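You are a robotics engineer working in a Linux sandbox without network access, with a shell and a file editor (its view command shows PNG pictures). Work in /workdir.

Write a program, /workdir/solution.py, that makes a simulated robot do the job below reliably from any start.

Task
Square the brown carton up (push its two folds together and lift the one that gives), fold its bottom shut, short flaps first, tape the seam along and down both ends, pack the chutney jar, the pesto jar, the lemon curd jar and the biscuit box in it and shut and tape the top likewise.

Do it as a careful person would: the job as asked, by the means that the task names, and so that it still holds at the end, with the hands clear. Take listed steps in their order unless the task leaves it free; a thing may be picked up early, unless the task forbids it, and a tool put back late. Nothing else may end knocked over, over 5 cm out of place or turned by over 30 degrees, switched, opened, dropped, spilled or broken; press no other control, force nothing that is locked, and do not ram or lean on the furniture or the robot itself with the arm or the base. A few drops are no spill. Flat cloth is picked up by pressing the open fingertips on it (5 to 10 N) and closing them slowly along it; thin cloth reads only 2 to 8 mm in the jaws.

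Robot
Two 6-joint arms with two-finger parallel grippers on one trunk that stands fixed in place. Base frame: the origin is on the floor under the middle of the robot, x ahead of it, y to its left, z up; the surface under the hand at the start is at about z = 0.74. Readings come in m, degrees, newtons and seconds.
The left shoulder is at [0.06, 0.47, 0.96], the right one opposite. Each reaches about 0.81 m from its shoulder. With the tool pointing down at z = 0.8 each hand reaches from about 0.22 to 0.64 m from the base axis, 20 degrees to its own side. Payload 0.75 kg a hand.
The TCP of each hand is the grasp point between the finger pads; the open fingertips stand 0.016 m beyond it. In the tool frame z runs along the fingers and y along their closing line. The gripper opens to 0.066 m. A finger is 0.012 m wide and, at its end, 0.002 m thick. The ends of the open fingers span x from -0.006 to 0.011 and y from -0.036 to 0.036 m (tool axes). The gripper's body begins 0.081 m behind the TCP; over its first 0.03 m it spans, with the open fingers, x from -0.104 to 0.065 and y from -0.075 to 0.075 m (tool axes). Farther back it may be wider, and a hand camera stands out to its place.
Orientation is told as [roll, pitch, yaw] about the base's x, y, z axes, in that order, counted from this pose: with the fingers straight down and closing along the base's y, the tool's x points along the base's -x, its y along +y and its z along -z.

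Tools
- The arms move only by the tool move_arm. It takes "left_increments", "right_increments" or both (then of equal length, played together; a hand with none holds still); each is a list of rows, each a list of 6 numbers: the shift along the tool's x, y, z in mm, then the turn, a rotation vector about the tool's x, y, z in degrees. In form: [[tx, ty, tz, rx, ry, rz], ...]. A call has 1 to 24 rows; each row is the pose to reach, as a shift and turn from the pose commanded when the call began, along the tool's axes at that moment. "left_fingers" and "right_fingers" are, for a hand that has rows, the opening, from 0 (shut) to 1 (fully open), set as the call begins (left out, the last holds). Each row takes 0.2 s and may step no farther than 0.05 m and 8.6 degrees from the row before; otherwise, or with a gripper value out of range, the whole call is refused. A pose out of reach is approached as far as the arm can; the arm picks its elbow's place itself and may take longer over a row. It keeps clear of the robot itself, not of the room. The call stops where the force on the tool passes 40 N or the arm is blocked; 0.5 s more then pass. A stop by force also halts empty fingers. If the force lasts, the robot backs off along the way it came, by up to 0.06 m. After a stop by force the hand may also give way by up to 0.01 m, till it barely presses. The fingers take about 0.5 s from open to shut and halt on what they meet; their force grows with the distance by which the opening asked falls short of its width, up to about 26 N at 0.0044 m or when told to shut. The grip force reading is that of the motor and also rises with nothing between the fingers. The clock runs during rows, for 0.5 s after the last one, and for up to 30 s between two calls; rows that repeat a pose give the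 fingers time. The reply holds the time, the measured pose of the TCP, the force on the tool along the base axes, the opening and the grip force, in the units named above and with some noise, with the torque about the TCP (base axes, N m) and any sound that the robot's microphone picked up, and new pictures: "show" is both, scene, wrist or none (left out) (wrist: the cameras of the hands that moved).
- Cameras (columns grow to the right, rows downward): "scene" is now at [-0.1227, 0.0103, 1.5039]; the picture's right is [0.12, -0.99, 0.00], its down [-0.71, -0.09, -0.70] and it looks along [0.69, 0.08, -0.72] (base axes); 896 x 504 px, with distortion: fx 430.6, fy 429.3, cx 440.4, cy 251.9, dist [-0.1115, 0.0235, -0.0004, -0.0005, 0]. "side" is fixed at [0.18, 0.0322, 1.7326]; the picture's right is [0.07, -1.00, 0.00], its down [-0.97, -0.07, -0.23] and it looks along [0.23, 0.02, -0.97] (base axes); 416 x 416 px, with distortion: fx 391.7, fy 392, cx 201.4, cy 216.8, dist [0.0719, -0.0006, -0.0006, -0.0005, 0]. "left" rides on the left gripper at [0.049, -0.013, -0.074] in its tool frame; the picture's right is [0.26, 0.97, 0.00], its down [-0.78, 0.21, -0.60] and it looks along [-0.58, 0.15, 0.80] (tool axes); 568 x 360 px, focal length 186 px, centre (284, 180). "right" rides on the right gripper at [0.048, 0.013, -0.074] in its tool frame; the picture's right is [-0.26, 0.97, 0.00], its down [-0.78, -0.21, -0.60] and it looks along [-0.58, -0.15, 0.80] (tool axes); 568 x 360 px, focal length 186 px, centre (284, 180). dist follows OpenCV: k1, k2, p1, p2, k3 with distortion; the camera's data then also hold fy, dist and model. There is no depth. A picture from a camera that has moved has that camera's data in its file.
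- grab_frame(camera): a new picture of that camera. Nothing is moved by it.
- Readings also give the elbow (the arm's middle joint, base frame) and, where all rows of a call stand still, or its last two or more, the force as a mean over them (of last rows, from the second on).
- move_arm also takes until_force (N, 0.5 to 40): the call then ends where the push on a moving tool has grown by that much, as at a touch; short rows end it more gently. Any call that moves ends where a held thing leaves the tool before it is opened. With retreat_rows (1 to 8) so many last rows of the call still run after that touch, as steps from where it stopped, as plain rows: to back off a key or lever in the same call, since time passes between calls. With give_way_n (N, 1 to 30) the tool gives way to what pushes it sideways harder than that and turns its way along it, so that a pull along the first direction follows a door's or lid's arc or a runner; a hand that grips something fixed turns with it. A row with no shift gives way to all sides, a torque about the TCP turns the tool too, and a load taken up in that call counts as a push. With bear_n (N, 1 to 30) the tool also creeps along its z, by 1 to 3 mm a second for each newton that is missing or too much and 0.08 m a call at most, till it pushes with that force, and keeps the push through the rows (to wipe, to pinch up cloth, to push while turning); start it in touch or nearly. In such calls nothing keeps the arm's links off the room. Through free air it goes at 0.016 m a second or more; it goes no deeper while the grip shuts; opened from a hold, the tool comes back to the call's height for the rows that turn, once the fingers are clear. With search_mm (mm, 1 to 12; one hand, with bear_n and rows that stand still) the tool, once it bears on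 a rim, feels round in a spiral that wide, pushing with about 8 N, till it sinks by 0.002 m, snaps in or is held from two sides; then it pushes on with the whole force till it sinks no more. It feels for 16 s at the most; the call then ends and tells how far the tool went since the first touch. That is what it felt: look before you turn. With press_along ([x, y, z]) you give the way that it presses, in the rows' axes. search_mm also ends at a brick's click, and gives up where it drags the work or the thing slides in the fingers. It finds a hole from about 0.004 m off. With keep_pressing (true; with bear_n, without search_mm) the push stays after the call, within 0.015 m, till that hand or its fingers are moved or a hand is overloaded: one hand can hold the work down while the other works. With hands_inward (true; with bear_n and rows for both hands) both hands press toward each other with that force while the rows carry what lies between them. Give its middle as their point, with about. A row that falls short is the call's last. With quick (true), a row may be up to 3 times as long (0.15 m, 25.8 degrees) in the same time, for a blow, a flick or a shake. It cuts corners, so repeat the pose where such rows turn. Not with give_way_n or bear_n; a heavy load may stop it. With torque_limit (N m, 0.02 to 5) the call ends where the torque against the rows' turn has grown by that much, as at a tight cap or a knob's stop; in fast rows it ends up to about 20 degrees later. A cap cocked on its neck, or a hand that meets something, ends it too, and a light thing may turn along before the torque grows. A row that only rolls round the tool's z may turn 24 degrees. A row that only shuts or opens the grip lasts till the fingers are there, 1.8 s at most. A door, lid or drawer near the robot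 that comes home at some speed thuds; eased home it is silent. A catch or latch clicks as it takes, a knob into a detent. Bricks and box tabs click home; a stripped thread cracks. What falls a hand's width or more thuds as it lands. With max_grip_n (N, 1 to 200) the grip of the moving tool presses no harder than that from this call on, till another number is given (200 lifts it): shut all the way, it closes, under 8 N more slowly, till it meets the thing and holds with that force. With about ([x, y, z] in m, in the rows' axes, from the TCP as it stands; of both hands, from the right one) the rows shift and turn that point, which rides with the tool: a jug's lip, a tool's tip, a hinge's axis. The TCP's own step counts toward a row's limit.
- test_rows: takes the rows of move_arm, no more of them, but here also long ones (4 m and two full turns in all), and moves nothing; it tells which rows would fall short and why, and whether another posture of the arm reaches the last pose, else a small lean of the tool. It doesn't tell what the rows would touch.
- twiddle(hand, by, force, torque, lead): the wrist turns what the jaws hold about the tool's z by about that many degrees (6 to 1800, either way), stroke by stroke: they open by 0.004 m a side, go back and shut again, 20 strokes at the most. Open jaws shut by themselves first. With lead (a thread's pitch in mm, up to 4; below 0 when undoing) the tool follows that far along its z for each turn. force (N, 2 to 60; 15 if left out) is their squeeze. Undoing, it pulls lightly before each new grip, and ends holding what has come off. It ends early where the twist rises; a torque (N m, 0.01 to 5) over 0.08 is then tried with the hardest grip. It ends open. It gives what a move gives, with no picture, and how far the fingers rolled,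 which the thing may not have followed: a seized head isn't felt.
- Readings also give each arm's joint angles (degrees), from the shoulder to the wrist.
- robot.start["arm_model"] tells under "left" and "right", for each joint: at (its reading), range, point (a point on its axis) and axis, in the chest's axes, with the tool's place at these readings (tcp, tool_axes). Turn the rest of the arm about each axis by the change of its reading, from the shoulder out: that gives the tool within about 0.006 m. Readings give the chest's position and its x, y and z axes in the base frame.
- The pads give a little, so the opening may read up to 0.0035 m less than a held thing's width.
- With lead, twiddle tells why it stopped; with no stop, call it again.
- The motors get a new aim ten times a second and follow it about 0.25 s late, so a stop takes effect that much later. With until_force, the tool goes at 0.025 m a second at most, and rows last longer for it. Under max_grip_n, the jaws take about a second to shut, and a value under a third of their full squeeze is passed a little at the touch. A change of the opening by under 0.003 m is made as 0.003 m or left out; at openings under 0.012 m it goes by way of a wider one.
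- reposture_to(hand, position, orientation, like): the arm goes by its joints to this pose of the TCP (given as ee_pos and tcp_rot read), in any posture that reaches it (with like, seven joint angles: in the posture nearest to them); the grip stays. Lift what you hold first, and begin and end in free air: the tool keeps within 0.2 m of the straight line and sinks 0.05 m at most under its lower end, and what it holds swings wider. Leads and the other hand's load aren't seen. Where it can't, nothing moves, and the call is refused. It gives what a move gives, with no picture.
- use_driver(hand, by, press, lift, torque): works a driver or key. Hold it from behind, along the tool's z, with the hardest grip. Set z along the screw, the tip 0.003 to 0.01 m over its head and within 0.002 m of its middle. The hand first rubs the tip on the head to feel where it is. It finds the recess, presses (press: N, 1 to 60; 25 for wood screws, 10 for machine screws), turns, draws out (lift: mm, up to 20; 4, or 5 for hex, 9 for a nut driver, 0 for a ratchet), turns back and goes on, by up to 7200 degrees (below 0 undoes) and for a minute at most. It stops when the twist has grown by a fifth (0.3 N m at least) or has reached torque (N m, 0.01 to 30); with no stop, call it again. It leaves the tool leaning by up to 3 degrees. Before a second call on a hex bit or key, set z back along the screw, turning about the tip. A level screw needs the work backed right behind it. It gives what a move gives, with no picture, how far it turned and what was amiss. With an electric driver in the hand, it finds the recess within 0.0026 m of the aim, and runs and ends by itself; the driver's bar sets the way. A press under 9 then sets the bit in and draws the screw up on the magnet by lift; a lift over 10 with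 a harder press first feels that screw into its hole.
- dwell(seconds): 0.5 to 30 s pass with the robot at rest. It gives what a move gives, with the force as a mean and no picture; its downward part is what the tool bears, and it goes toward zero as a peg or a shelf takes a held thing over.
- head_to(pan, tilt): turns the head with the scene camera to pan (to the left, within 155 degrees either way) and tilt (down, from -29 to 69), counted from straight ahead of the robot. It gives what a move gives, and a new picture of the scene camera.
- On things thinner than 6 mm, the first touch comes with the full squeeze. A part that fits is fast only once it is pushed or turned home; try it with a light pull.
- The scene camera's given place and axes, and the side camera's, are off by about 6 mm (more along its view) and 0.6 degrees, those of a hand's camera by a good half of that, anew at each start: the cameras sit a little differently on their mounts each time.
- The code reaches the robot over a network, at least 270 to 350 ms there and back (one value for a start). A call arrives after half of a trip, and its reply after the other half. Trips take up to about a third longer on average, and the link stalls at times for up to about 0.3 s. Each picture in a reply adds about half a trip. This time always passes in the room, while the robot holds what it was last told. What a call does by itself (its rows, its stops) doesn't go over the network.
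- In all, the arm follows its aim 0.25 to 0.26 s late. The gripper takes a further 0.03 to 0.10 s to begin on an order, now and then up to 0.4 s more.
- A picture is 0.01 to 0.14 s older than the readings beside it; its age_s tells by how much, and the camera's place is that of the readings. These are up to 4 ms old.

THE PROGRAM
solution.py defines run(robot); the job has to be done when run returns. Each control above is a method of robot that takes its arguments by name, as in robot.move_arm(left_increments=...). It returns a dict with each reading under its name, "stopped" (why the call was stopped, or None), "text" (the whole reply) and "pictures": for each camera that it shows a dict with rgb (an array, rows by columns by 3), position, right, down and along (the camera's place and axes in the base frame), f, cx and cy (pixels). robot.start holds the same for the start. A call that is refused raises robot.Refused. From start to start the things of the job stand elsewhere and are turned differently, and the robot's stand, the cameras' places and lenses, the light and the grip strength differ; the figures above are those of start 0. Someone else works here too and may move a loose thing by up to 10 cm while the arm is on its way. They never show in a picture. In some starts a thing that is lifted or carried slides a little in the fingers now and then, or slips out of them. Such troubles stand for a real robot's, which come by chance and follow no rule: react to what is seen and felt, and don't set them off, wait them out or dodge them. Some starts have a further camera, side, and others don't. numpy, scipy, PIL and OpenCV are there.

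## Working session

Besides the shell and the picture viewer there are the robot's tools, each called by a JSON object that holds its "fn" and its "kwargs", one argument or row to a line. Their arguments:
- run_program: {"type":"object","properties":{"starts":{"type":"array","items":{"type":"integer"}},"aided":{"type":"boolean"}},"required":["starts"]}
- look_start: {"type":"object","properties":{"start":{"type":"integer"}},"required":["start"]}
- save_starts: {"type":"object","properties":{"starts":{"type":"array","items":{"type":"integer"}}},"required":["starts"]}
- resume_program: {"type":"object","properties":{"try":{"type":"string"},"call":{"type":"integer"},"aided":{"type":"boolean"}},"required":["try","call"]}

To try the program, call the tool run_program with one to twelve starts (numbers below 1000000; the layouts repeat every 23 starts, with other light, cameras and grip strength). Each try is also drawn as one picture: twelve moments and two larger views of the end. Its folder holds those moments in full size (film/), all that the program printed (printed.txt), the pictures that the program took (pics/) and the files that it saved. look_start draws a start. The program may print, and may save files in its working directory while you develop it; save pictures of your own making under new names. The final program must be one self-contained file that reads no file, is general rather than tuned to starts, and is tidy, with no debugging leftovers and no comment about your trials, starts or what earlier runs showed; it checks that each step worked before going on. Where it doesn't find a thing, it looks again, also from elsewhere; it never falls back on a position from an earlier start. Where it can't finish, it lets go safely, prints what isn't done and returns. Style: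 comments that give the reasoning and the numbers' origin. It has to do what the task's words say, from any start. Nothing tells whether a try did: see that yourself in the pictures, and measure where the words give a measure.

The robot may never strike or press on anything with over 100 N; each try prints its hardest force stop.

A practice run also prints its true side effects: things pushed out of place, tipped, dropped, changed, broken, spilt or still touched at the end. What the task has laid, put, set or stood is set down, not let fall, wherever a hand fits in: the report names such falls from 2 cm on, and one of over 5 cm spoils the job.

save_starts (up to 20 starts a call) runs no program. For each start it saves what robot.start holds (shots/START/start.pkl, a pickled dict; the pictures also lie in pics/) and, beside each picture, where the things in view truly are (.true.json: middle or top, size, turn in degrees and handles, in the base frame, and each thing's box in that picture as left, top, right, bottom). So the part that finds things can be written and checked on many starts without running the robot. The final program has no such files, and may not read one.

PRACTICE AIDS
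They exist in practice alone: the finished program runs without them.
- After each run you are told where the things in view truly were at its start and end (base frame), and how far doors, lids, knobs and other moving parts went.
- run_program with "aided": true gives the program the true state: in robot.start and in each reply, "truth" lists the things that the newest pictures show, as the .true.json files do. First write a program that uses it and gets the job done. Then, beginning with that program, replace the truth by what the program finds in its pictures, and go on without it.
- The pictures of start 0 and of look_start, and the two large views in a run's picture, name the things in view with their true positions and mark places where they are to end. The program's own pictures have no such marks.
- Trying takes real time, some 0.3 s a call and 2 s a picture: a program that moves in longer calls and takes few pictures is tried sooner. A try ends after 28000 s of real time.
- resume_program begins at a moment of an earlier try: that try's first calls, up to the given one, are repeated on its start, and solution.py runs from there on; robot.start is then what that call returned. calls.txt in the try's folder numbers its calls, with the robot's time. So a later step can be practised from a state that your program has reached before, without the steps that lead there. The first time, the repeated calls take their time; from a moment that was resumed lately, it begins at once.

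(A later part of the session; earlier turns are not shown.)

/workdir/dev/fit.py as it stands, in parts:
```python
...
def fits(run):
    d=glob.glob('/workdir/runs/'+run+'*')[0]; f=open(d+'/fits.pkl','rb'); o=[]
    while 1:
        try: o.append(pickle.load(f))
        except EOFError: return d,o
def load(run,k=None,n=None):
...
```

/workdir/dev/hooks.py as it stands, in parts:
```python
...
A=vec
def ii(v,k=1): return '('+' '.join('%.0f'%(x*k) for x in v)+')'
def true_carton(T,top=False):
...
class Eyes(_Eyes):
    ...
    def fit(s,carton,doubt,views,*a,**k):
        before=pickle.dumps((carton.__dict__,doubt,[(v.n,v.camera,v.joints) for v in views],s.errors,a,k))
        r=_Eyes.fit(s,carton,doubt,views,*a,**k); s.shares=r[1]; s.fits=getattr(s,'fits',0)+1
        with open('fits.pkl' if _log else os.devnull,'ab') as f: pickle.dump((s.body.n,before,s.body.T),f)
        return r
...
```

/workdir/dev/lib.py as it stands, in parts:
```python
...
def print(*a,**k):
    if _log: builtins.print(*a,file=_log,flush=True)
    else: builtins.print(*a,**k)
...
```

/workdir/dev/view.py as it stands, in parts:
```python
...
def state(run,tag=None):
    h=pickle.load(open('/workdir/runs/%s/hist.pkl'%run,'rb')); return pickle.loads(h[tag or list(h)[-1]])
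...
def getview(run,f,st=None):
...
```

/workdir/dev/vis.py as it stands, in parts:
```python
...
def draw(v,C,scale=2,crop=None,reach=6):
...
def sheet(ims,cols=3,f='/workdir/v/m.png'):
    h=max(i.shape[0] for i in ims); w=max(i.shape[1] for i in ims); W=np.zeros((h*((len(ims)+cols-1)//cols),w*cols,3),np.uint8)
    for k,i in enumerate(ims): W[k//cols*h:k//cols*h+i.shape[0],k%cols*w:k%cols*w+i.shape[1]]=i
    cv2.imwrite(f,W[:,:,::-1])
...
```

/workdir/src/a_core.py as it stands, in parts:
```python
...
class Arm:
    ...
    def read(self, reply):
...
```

View /workdir/v/m.png

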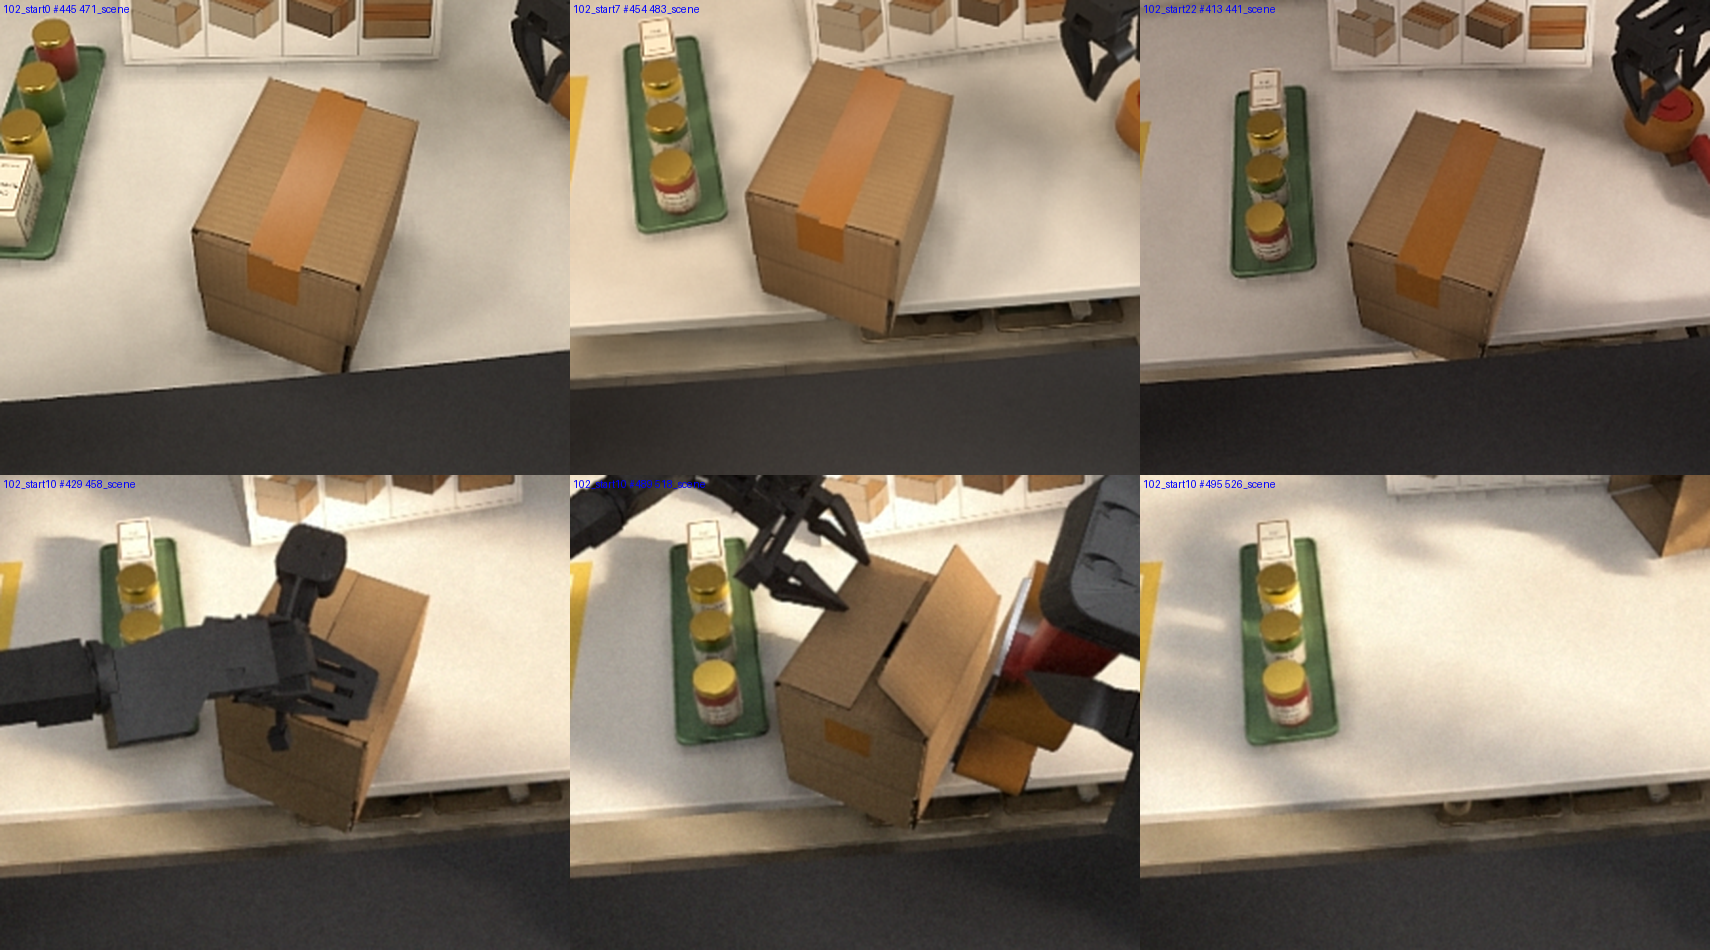

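```bash
cd /workdir; cat > dev/t.py <<'E'
exec(open('/workdir/dev/fit.py').read().split("if __name__")[0])
for run in sys.argv[1:]:
    d,F=fits(run)
    for k,f in enumerate(F):
        if pickle.loads(f[1])[5].get('learn'):
            E,C,doubt,views,a,kw,T=load(run,k); R,sh=E.fit(C,doubt,views,*a,**kw); t=true_carton(T,None)
            print(run,ii(sh,100),'d',ii(R.centre-t.centre,1000),ii(t.centre,1000))
            for c in E.errors: e=E.errors[c]; print('  ',c,ii(e[:3],1000),np.round(e[3:6],1),np.round(e[6:],1))
            if len(sys.argv)==2: sheet([draw(v,R,1) for v in views if v.camera=='right'],4)
E
python3 dev/t.py 101_start10 102_start0 102_start22 102_start7; python3 dev/t.py 102_start10
```

```text
101_start10 (91 71 84 91 98 95 98 75 77 99 94 98 98 74 88 92) d (-5 -2 -0) (434 -195 746)
   scene (-2 -4 6) [0.2 0.  0.1] [0. 0. 0. 0. 0. 0.]
   left (-3 1 4) [0.1 0.2 0.2] [ 0.3  0.1 -0.2 -0.2  0.2  0. ]
   right (-2 2 2) [-0.2  0.2  0.1] [ 0.4  0.6 -0.  -1.7  0.6 -1.4]
102_start0 (99 89 100 100 100 99 100 93 97 100 99 100 100 96 96 99) d (4 2 -1) (420 -118 746)
   scene (-6 -6 10) [-0.3  0.3 -0.4] [0. 0. 0. 0. 0. 0.]
   left (2 -1 10) [0.4 0.1 0.1] [-0.9 -0.2  0.2  0.2  0.6 -3. ]
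   right (-1 1 -1) [0.3 0.1 0. ] [ 1.   0.1 -0.1 -1.8 -1.7 -2. ]
102_start22 (94 80 73 87 98 100 99 75 99 99 97 96 92 99 99 95) d (2 1 0) (370 -177 746)
   scene (1 -8 8) [ 0.1 -0.3 -0.2] [0. 0. 0. 0. 0. 0.]
   left (-2 -1 3) [-0.1 -0.   0. ] [-0.6 -0.1  0.   0.6  0.2 -0.4]
   right (-0 1 -0) [-0.  -0.1 -0.1] [ 0.6 -0.1  0.1 -1.7 -0.5 -0.4]
102_start7 (78 55 90 83 84 93 91 91 98 97 100 87 88 98 100 79) d (-3 -0 -0) (392 -154 746)
   scene (1 -4 8) [-0.3  0.3 -0.1] [0. 0. 0. 0. 0. 0.]
   left (-1 -1 3) [-0.2  0.2  0.1] [0.1 0.1 0.1 0.4 0.5 5.9]
   right (1 3 1) [ 0.2 -0.   0. ] [-0.9 -0.1 -0.   2.   2.   3. ]
102_start10 (90 75 83 91 97 94 99 76 71 99 89 95 99 73 82 92) d (-4 -2 -0) (433 -191 746)
   scene (-2 -4 6) [ 0.2 -0.  -0.1] [0. 0. 0. 0. 0. 0.]
   left (-3 1 4) [0.1 0.2 0.2] [ 0.3  0.1 -0.2 -0.1  0.2  0.1]
   right (-1 3 2) [-0.2  0.1  0. ] [ 0.4  0.5  0.1 -1.7  0.6 -1.4]
```

View /workdir/v/m.png

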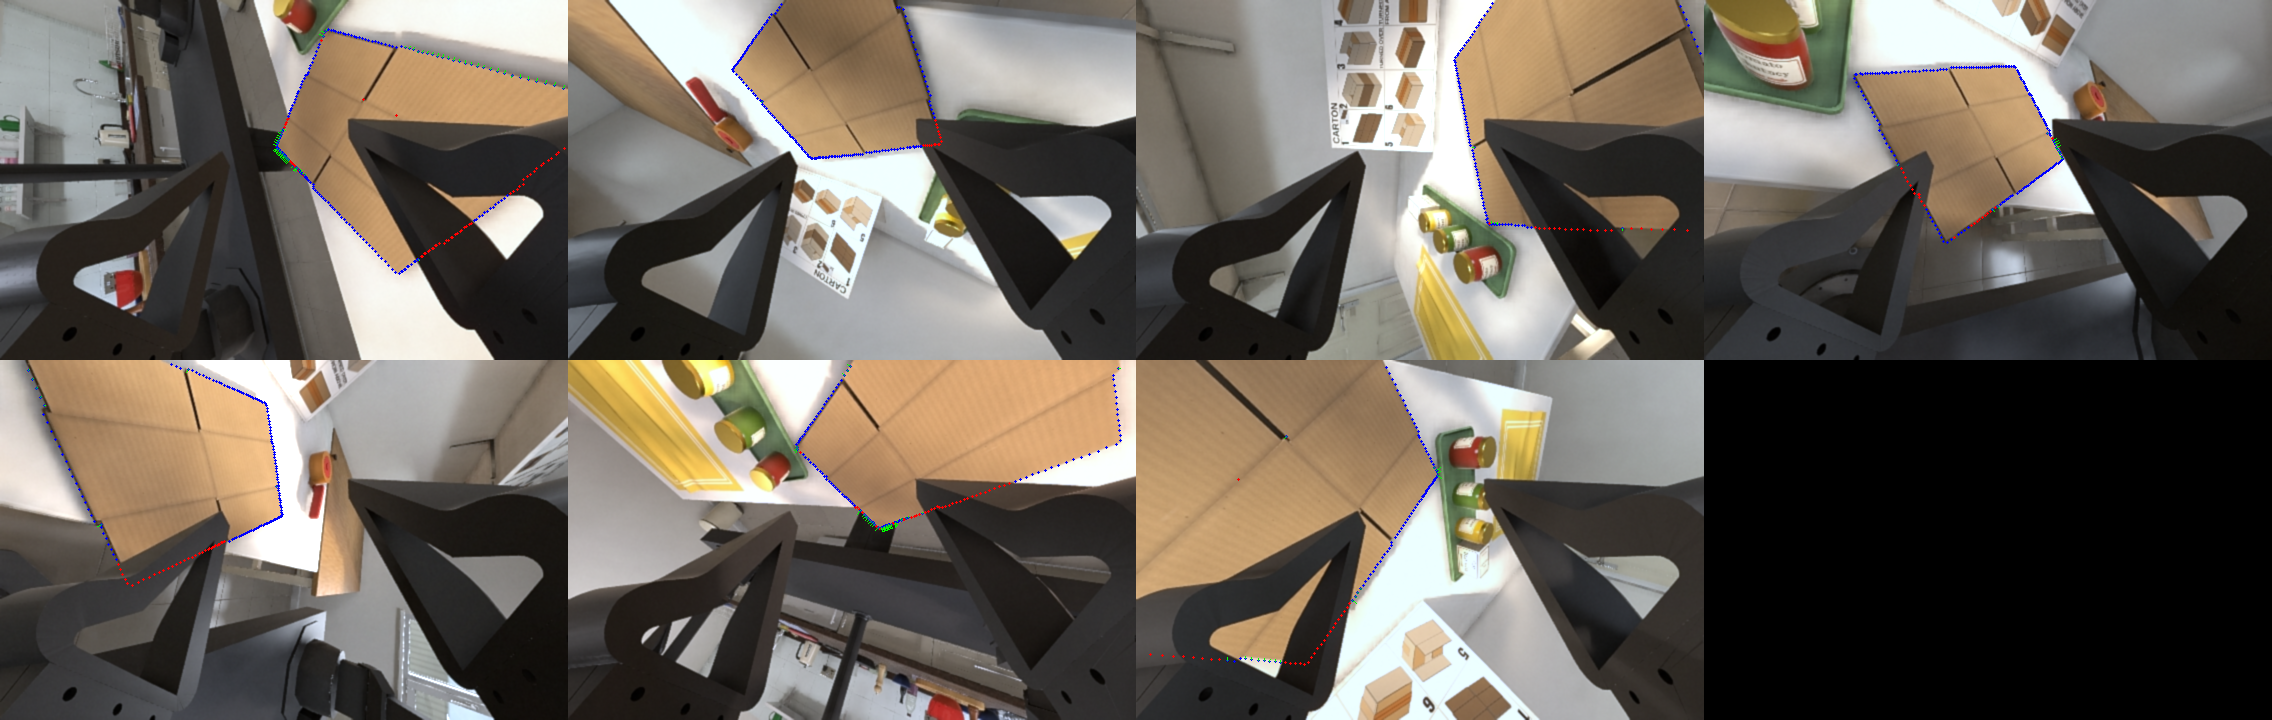

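```bash
cd /workdir; cat > dev/t.py <<'E'
exec(open('/workdir/dev/view.py').read())
ims=[]
for run,n in (('102_start0',371),('102_start7',379),('102_start22',336),('102_start10',427)):
    st=state(run,'lay_tape'); t=st['T']['red tape gun']; p,R=st['right']['pose']; C=true_carton(st['T'],None)
    print(run,'h',ii(R.T@(A(*t['handles'][0])-p),1000),'c',ii(R.T@(A(*t['centre'])-p),1000),t['at'],st['n'],'q',ii(st['right']['joints']),ii(p,1000),{k:v for k,v in t.items() if k in('yaw','axis','up','size')})
    v=getview(run,n,st); ims.append(v.rgb.clip(0,255).astype(np.uint8))
    v=getview(run,n+1,st); ims.append(cv2.resize(v.rgb[20:290,470:896].clip(0,255).astype(np.uint8),(568,360)))
sheet(ims[::2]+ims[1::2],4)
E
python3 dev/t.py
```

```text
102_start0 h (-22 2 -34) c (39 -14 37) 372 372 q (-3 16 84 -1 73 -170) (519 -501 984) {'size': [0.307, 0.125, 0.058], 'yaw': -14.0}
102_start7 h (-11 -0 -34) c (50 -17 38) 380 380 q (-8 8 95 1 69 174) (473 -523 984) {'size': [0.307, 0.125, 0.058], 'yaw': -2.0}
102_start22 h (-18 -1 -35) c (42 -18 38) 337 337 q (-1 16 84 1 73 171) (519 -478 983) {'size': [0.307, 0.125, 0.058], 'yaw': 7.0}
102_start10 h (-13 -3 -33) c (45 -19 40) 428 428 q (-14 38 48 1 86 170) (601 -602 984) {'size': [0.307, 0.125, 0.058], 'yaw': -4.0}
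```

View /workdir/v/m.png

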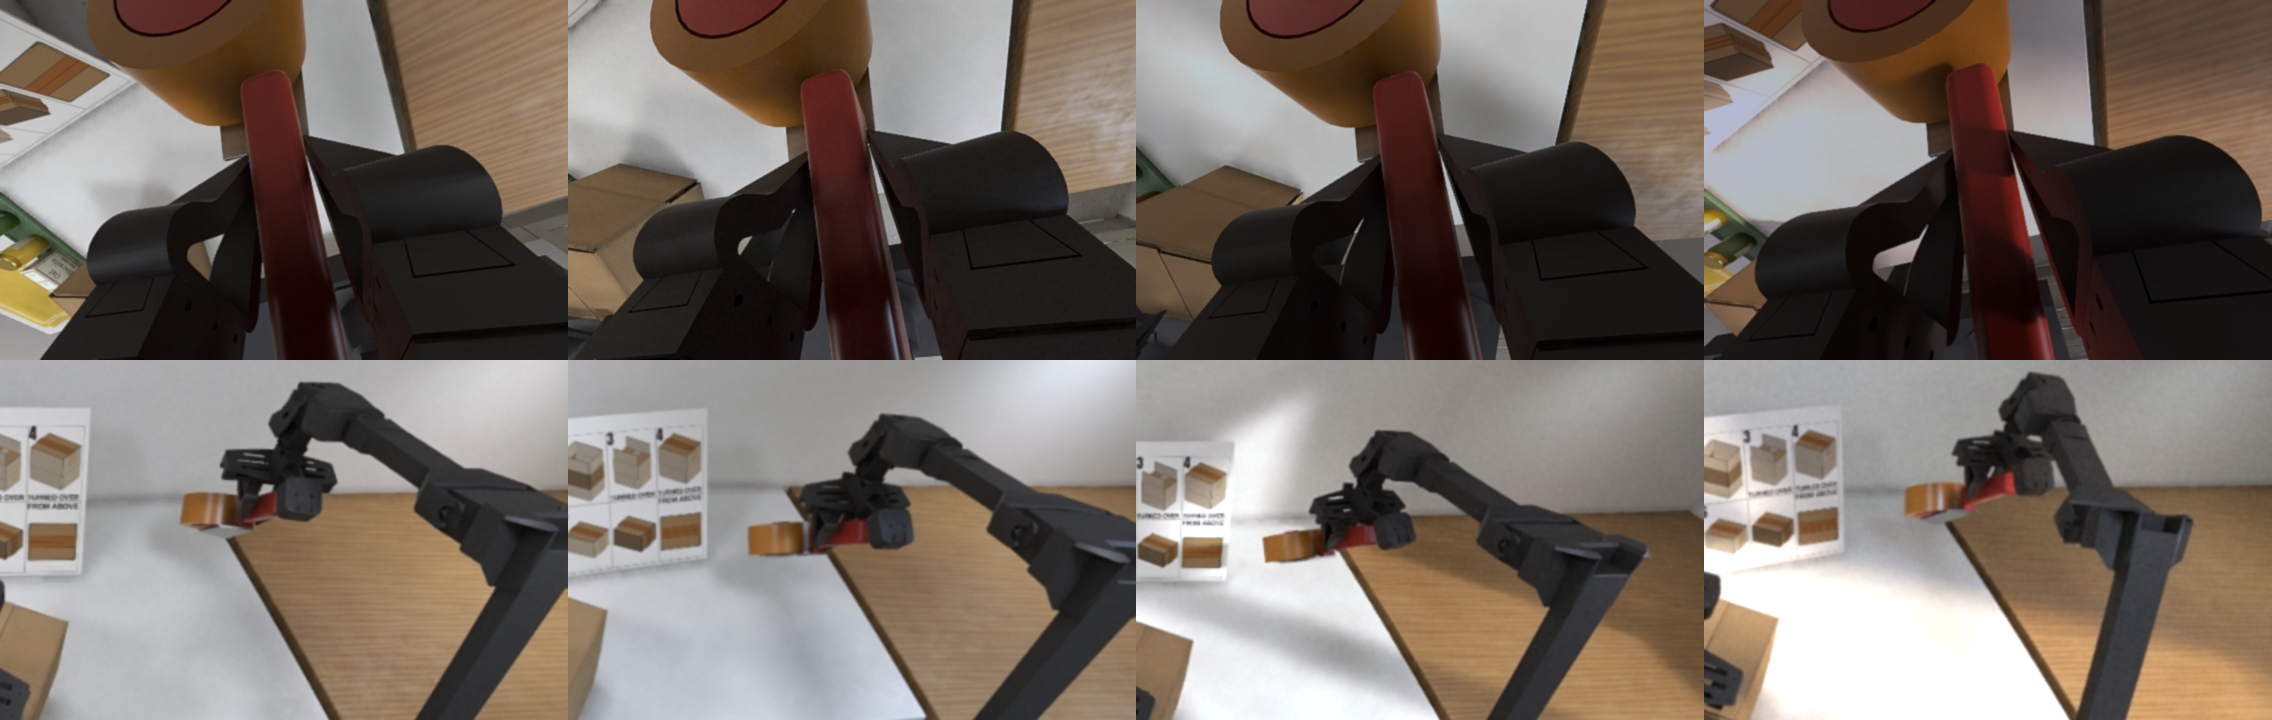

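```bash
cd /workdir && ls && ls src dev && wc -l src/*.py && cat mk.sh && cat dev/x.py
```

```text
L
TR
__pycache__
dev
mk.sh
old
pics
runs
shots
solution.py
src
start0
v
dev:
an1.py
an10.py
an11.py
an12.py
an13.py
an14.py
an15.py
an16.py
an17.py
an18.py
an19.py
an2.py
an20.py
an21.py
an22.py
an23.py
an3.py
an4.py
an5.py
an6.py
an7.py
an8.py
an9.py
cal.py
cam.py
dry.py
e1.py
e10.py
e11.py
e12.py
e13.py
e14.py
e15.py
e2.py
e3.py
e4.py
e5.py
e6.py
e7.py
e8.py
e9.py
fit.py
gun0.py
hooks.py
lay.py
lib.py
mont.py
p1.py
p1r.py
p2.py
p3.py
p4.py
pack.py
pic.py
plan.py
q1.py
q2.py
q3.py
q4.py
q5.py
q6.py
q7.py
q8.py
q9.py
r1.py
r2.py
r3.py
r4.py
r5.py
r6.py
r7.py
r8.py
s1.py
t.py
t1.py
t2.py
t3.py
t4.py
view.py
vis.py
x.py
zone.py

src:
a_core.py
b_vision.py
b_vision2.py
c_room.py
d_square.py
e_flaps.py
f_tape.py
g_turn.py
h_pack.py
  353 src/a_core.py
  305 src/b_vision.py
  121 src/b_vision2.py
  183 src/c_room.py
  345 src/d_square.py
  222 src/e_flaps.py
  126 src/f_tape.py
   82 src/g_turn.py
  162 src/h_pack.py
 1899 total
#!/bin/bash
cd /workdir; cat src/*.py dev/hooks.py "$@" > solution.py; python3 -m py_compile solution.py
WATCH=('fold_short_flaps','fold_left_flap','fold_right_flap','hold_seam','lay_tape','turn_over','put_in')
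STEPS=[get_ready,open_tube,square_up,loosen_short_flaps,fold_short_flaps,fold_left_flap,fold_right_flap,hold_seam,take_gun,lay_tape,return_gun,
       turn_over,spread_flaps,pack,fold_short_flaps,fold_left_flap,fold_right_flap,hold_seam,take_gun,lay_tape,return_gun]
def run(robot):
    dev(robot,STEPS)
```

```bash
cd /workdir && cat src/a_core.py
```

```text
import contextlib
import functools
import itertools
import re
import warnings

import cv2
import numpy as np
from scipy import ndimage, optimize
from scipy.spatial.transform import Rotation

warnings.filterwarnings("ignore", message="Gimbal lock")


class Failed(Exception):
    """A step did not work."""


class Stopped(Failed):
    """The robot ended a move early: by force, blocked, or because a held thing left the hand."""


# ----------------------------------------------------------------------------
# Geometry.  A pose is a pair (position, rotation matrix) in the base frame.
# ----------------------------------------------------------------------------
X, Y, Z = np.eye(3)
FINGERS_DOWN = np.diag([-1.0, 1.0, -1.0])


def vec(*parts):
    return np.array(parts, float)


def unit(v):
    return np.asarray(v, float) / np.linalg.norm(v)


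def flat(v):
    return np.asarray(v, float) * (1, 1, 0)


def heading(degrees):
    return vec(np.cos(np.radians(degrees)), np.sin(np.radians(degrees)), 0)


def bearing(v):
    return float(np.degrees(np.arctan2(v[1], v[0])))


def wrap(degrees, period=360):
    return (degrees + period / 2) % period - period / 2


def spin(degrees):
    return cv2.Rodrigues(np.radians(vec(*degrees)))[0]


def turn(axis, degrees):
    return spin(unit(axis) * degrees)


def rotvec(matrix):
    return np.degrees(Rotation.from_matrix(matrix).as_rotvec())


def tool_axes(along, back):
    """Tool frame whose fingers point `along` and whose x (the camera's side) is nearest to `back`."""
    z = unit(along)
    x = unit(back - (back @ z) * z)
    return np.column_stack([x, np.cross(z, x), z])


def leaning(toward, tilt):
    """Fingers `tilt` degrees up from straight down toward a level direction, camera below."""
    s, c = np.sin(np.radians(tilt)), np.cos(np.radians(tilt))
    return tool_axes(toward * s - Z * c, -toward * c - Z * s)


TIP = 0.016  # the fingertips stand this far beyond the TCP


def tips_at(point, axes):
    return point - axes[:, 2] * TIP, axes


# ----------------------------------------------------------------------------
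# The arms.  Link lengths and joint ranges are those of robot.start["arm_model"].
# ----------------------------------------------------------------------------
UPPER_ARM = vec(0.05955, 0, 0.3)
FOREARM, HAND = 0.3, 0.1998
REACH = 0.596  # from shoulder to wrist, 1 cm short of the straight arm
RANGES = np.array([[-175, 175], [-104, 70], [2, 178], [-175, 175], [-105, 126], [-175, 175]], float)
STIFFNESS = vec(84, 265, 240, 64, 120, 20)  # N m / rad, from the force readings while pressing


class Arm:
    """Kinematics of one arm, and the command that brings its soft joints to a wanted pose."""

    def __init__(self, name):
        self.name = name
        self.sign = 1 if name == "right" else -1
        self.shoulder = vec(0.06, -0.47 * self.sign, 0.96)
        self.nose = Z * TIP  # the point that pushes, in the tool's frame
        self.load = 0.0, self.nose  # weight (N) and middle of what the hand holds
        self.offsets = np.zeros(6)  # true joint angles minus read ones, see calibrate()

    def read(self, reply):
        name = self.name
        axes = Rotation.from_euler("xyz", reply[name + "_tcp_rot"], degrees=True).as_matrix()
        self.told = vec(*reply[name + "_ee_pos"]), axes @ FINGERS_DOWN
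        self.told_joints = np.delete(vec(*reply[name + "_joint angles"]), 2)
        self.pose = self.corrected(self.told, self.told_joints, self.offsets)
        self.joints = self.told_joints + self.offsets
        self.force = vec(*reply[name + "_wrist_force"])
        self.gap = reply[name + "_finger_gap"]

    def corrected(self, pose, q, offsets):
        """Where a thing on the hand truly is that is told to be at `pose` with the joints reading q."""
        told, true = self.chain(q)[2], self.chain(q + offsets)[2]
        change = true[1] @ told[1].T
        return true[0] + change @ (pose[0] - told[0]), change @ pose[1]

    def take_stock(self):
        """Begin anew from where the arm is; `lost` stays set till its command is known for sure."""
        self.goal, self.sent, self.lost = self.pose, self.told, True
        self.goal_joints = self.joints
        self.lean = np.zeros(6)
        self.trim = np.zeros(6)
        self.push = np.zeros(3)

    def chain(self, q):
        """Elbow, wrist and tool pose at these joint angles."""
        axes = turn(Z, self.sign * q[0]) @ turn(Y, q[1])
        elbow = self.shoulder + axes @ UPPER_ARM
        axes = axes @ turn(Y, q[2] - 90)
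        wrist = elbow + axes[:, 0] * FOREARM
        axes = axes @ turn(X, self.sign * q[3]) @ turn(Y, q[4]) @ turn(X, self.sign * q[5])
        return elbow, wrist, (wrist + axes[:, 0] * HAND, axes[:, ::-1] * (-1, 1, 1))

    def postures(self, pose):
        """The two elbow-up solutions (wrist plain, wrist flipped), or none when out of reach."""
        position, axes = pose
        wrist = position - axes[:, 2] * HAND - self.shoulder
        upper, span, out = np.linalg.norm(UPPER_ARM), np.linalg.norm(wrist), np.hypot(*wrist[:2])
        cosine = (upper ** 2 + span ** 2 - FOREARM ** 2) / (2 * upper * span)
        if abs(cosine) > 1:
            return []
        rise = np.arctan2(wrist[2], out) + np.arccos(cosine)
        slope = np.degrees(np.arctan2(wrist[2] - upper * np.sin(rise), out - upper * np.cos(rise)))
        shoulder = 90 - np.degrees(rise + np.arctan2(UPPER_ARM[0], UPPER_ARM[2]))
        forearm = turn(Z, bearing(wrist)) @ turn(Y, -slope)
        a, b, c = Rotation.from_matrix(forearm.T @ (axes * (-1, 1, 1))[:, ::-1]).as_euler("XYX", degrees=True)
        arm = self.sign * bearing(wrist), shoulder, 90 - slope - shoulder
        return [vec(*arm, self.sign * a, b, self.sign * c),
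                vec(*arm, wrap(self.sign * a + 180), -b, wrap(self.sign * c + 180))]

    def posture(self, pose):
        """The posture with the plain wrist, which all steps use."""
        found = self.postures(self.within_reach(pose))
        if not found or room(found[0] - self.offsets) < 0:
            raise Failed(f"the {self.name} arm cannot reach {np.round(pose[0], 3)}")
        return found[0]

    def within_reach(self, pose):
        """The pose, leaning about its fingertips toward the shoulder as far as the arm's length asks."""
        tips = pose[0] + pose[1][:, 2] * TIP
        for lean in range(50):
            axes = turn(np.cross(tips - self.shoulder, Z), lean) @ pose[1]
            if np.linalg.norm(tips - axes[:, 2] * (HAND + TIP) - self.shoulder) <= REACH:
                break
        return tips_at(tips, axes)

    def nearest(self, pose, q):
        """The posture that a continuous motion from q takes; rolls may run past their ranges."""
        found = [q + wrap(p - q) for p in self.postures(pose)]
        return min(found, key=lambda p: np.abs(p - q).sum()) if found else None

    def aim(self, pose, fade=True):
        """Make `pose` the goal and return the command for it: goal plus sag plus friction lag."""
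        q = self.nearest(pose, self.goal_joints)
        if q is None or room(q - self.offsets) < 0:
            raise Failed(f"the {self.name} arm cannot reach {np.round(pose[0], 3)}")
        self.lean = np.clip(self.lean + (q - self.goal_joints) / 0.2, -1, 1)
        if fade:  # a correction only holds near the place where it was measured
            self.trim = self.trim * np.exp(-np.linalg.norm(pose[0] - self.goal[0]) / 0.15)
        self.goal, self.goal_joints = pose, q
        # Fitted to the joint readings in free air: gravity pulls shoulder and elbow down, and a moving
        # joint trails by its friction, which in the shoulder grows with the hand's lever (degrees).
        lever = np.linalg.norm(flat(pose[0] - pose[1][:, 2] * HAND * 0.6 - self.shoulder))
        sag = vec(0, 2.75 * lever - 0.25, 0.5, 0, 0, 0)
        friction = vec(0.15, 1.8 * lever - 0.05, 0.53, 0.2, 0.22, 0.22)
        give = self.give(q, self.push, self.nose) + self.give(q, Z * self.load[0], self.load[1])
        command = q - self.offsets - sag + self.lean * friction + self.trim + give
        return self.chain(np.clip(command, *RANGES.T))[2]

    def give(self, q, force, point):
        """By how many degrees the joints must be sent past q for this point of the tool to exert this force."""
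        if not force.any():
            return 0
        points = [pose[0] + pose[1] @ point for *_, pose in map(self.chain, [q, *(q + np.eye(6) * 0.1)])]
        return np.degrees((points[1:] - points[0]) @ force / np.radians(0.1) / STIFFNESS)

    @property
    def lag(self):
        """How far the tool has stayed behind its goal: about 2 mm in free air, more against a thing."""
        return self.goal[0] - self.pose[0]

    @property
    def tips(self):
        return self.pose[0] + self.pose[1][:, 2] * TIP

    def shifted(self, by):
        return self.goal[0] + by, self.goal[1]


def room(q):
    """Degrees left to the nearest joint limit."""
    return float(np.minimum(q - RANGES[:, 0], RANGES[:, 1] - q).min())


def between(start, end, count):
    swing = Rotation.from_matrix(start[1].T @ end[1]).as_rotvec()
    return [(start[0] + (end[0] - start[0]) * t, start[1] @ Rotation.from_rotvec(swing * t).as_matrix())
            for t in np.arange(1, count + 1) / count]


def increment(base, pose):
    return [*map(float, base[1].T @ (pose[0] - base[0]) * 1000), *map(float, rotvec(base[1].T @ pose[1]))]


class Body:
    """Both arms, moved by poses in the base frame."""

    def __init__(self, robot):
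        self.robot = robot
        self.left, self.right = self.arms = Arm("left"), Arm("right")
        self.heard = []
        for arm in self.arms:
            arm.read(robot.start)
            arm.take_stock()

    def call(self, name, **arguments):
        reply = getattr(self.robot, name)(**arguments)
        if "left_ee_pos" in reply:
            for arm in self.arms:
                arm.read(reply)
        for line in reply["text"].splitlines():
            if line.startswith("heard"):
                self.heard += re.findall("rip|snap|thud", line)
        return reply

    def reposture(self, arm, q):
        """Go to these joint angles by the robot's own planner, which also makes the command known."""
        arm.goal_joints, arm.lean, arm.trim, arm.lost = q, np.zeros(6), np.zeros(6), False
        position, axes = arm.sent = arm.aim(arm.chain(q)[2])
        self.call("reposture_to", hand=arm.name, position=position.tolist(), like=np.insert(q, 2, 0).tolist(),
                  orientation=Rotation.from_matrix(axes @ FINGERS_DOWN).as_euler("xyz", degrees=True).tolist())

    def move(self, paths, step=0.03, swing=6.0, fingers=None, push=None, rest=0, **options):
        """Play {arm: pose or list of poses} together.

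        step (m) and swing (degrees) limit a row of 0.2 s; rest adds rows that stand still;
        push is {arm: force} that the fingertips are to exert from the first of the poses on.
        """
        fingers, push = fingers or {}, push or {}
        paths = {arm: [arm.within_reach(pose) for pose in ([path] if isinstance(path, tuple) else path)]
                 for arm, path in paths.items()}
        for arm in (*fingers, *push):
            paths.setdefault(arm, [arm.goal])
        rows = {arm: [] for arm in paths}
        for i in range(max(map(len, paths.values()))):
            ends = {arm: path[min(i, len(path) - 1)] for arm, path in paths.items()}
            gains = {arm: push.get(arm, arm.push) - arm.push for arm in paths}
            count = int(np.ceil(max(max(np.linalg.norm(end[0] - arm.goal[0]) / step, np.linalg.norm(gains[arm]) / 4,
                                        np.linalg.norm(rotvec(arm.goal[1].T @ end[1])) / swing, 1)
                                    for arm, end in ends.items()) - 1e-6))
            for arm, end in ends.items():
                for pose in between(arm.goal, end, count):
                    arm.push = arm.push + gains[arm] / count
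                    rows[arm].append(arm.aim(pose))
        self.send({arm: poses + poses[-1:] * rest for arm, poses in rows.items()}, fingers, **options)

    def send(self, commands, fingers=None, **options):
        """Send {arm: commanded poses}, with rows added where a step is over the robot's limit."""
        rows = {arm: [arm.sent] for arm in commands}
        for poses in zip(*commands.values()):
            steps = [increment(rows[arm][-1], pose) for arm, pose in zip(rows, poses)]
            count = 1 + int(max(max(np.linalg.norm(step[:3]) / 49, np.linalg.norm(step[3:]) / 8.4) for step in steps))
            for arm, pose in zip(rows, poses):
                rows[arm] += between(rows[arm][-1], pose, count)
        for first in range(1, len(next(iter(rows.values()))), 24):
            arguments = dict(options)
            for arm, poses in rows.items():
                batch = poses[first:first + 24]
                arguments[arm.name + "_increments"] = [increment(arm.sent, pose) for pose in batch]
                arm.sent = batch[-1]
                if fingers and arm in fingers and first == 1:
                    arguments[arm.name + "_fingers"] = float(fingers[arm])
            reply = self.call("move_arm", **arguments)
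            stopped = reply["stopped"] or ("out of reach" if "out of reach" in reply["text"] else None)
            if stopped:
                row = re.search(r"row (\d+) \((\w+) hand", stopped)
                for arm, poses in rows.items():
                    arm.take_stock()
                    if row and row[2] != arm.name:  # only the stopped hand's command becomes its measured pose
                        arm.sent = poses[min(first + int(row[1]), len(poses)) - 1]
                raise Stopped(stopped)

    def settle(self, *arms):
        """In free air: take out what the readings show to be left of the error."""
        rows = {}
        for arm in arms:
            error = arm.goal_joints - arm.nearest(arm.pose, arm.goal_joints)
            error[3:] *= abs(arm.goal_joints[4]) > 12  # a straight wrist's rolls are ill-defined
            lean = np.clip(arm.lean + error / 0.2, -1, 1)
            arm.lean, arm.trim = lean, np.clip(arm.trim + 0.8 * error, -2.5, 2.5)
            rows[arm] = [arm.aim(arm.goal)]
        self.send(rows)

    def place(self, paths, **options):
        """Move through free air and settle."""
        self.move(paths, **options)
        self.settle(*paths)

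    def grip(self, fingers, **options):
        self.move({}, fingers=fingers, rest=3, **options)

    def travel(self, targets, **options):
        """Go by the joints to {arm: joint angles or pose}; the caller sees to it that the way is free."""
        targets = {arm: arm.posture(aim) if isinstance(aim, tuple) else aim for arm, aim in targets.items()}
        count = max(np.max(np.abs(q - arm.goal_joints) / (3.5, 3, 4, 5, 4, 6)) for arm, q in targets.items())
        shares = np.linspace(0, 1, int(count) + 2)[1:]
        self.move({arm: [arm.chain(arm.goal_joints + (q - arm.goal_joints) * t)[2] for t in shares]
                   for arm, q in targets.items()}, step=0.045, swing=7.5, **options)
        for arm in targets:
            if arm.lost:
                self.reposture(arm, arm.goal_joints)

    def feel(self, ways, reach, lag=0.004, step=0.004):
        """Advance {arm: direction} in steps till each arm trails by `lag`, so touches something.

        The pose readings are steady, while the force readings carry up to 15 N of friction; only the upward
        one, with about 5 N, is of use too.  Returns the arms that touched within `reach`.
        """
        ways, touched = dict(ways), []
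        for _ in range(int(np.ceil(reach / step))):
            self.move({arm: arm.shifted(way * step) for arm, way in ways.items()})
            for arm in [arm for arm, way in ways.items() if arm.lag @ way > lag or -arm.force[2] * way[2] > 12]:
                touched.append(arm)
                del ways[arm]
            if not ways:
                break
        return touched
```

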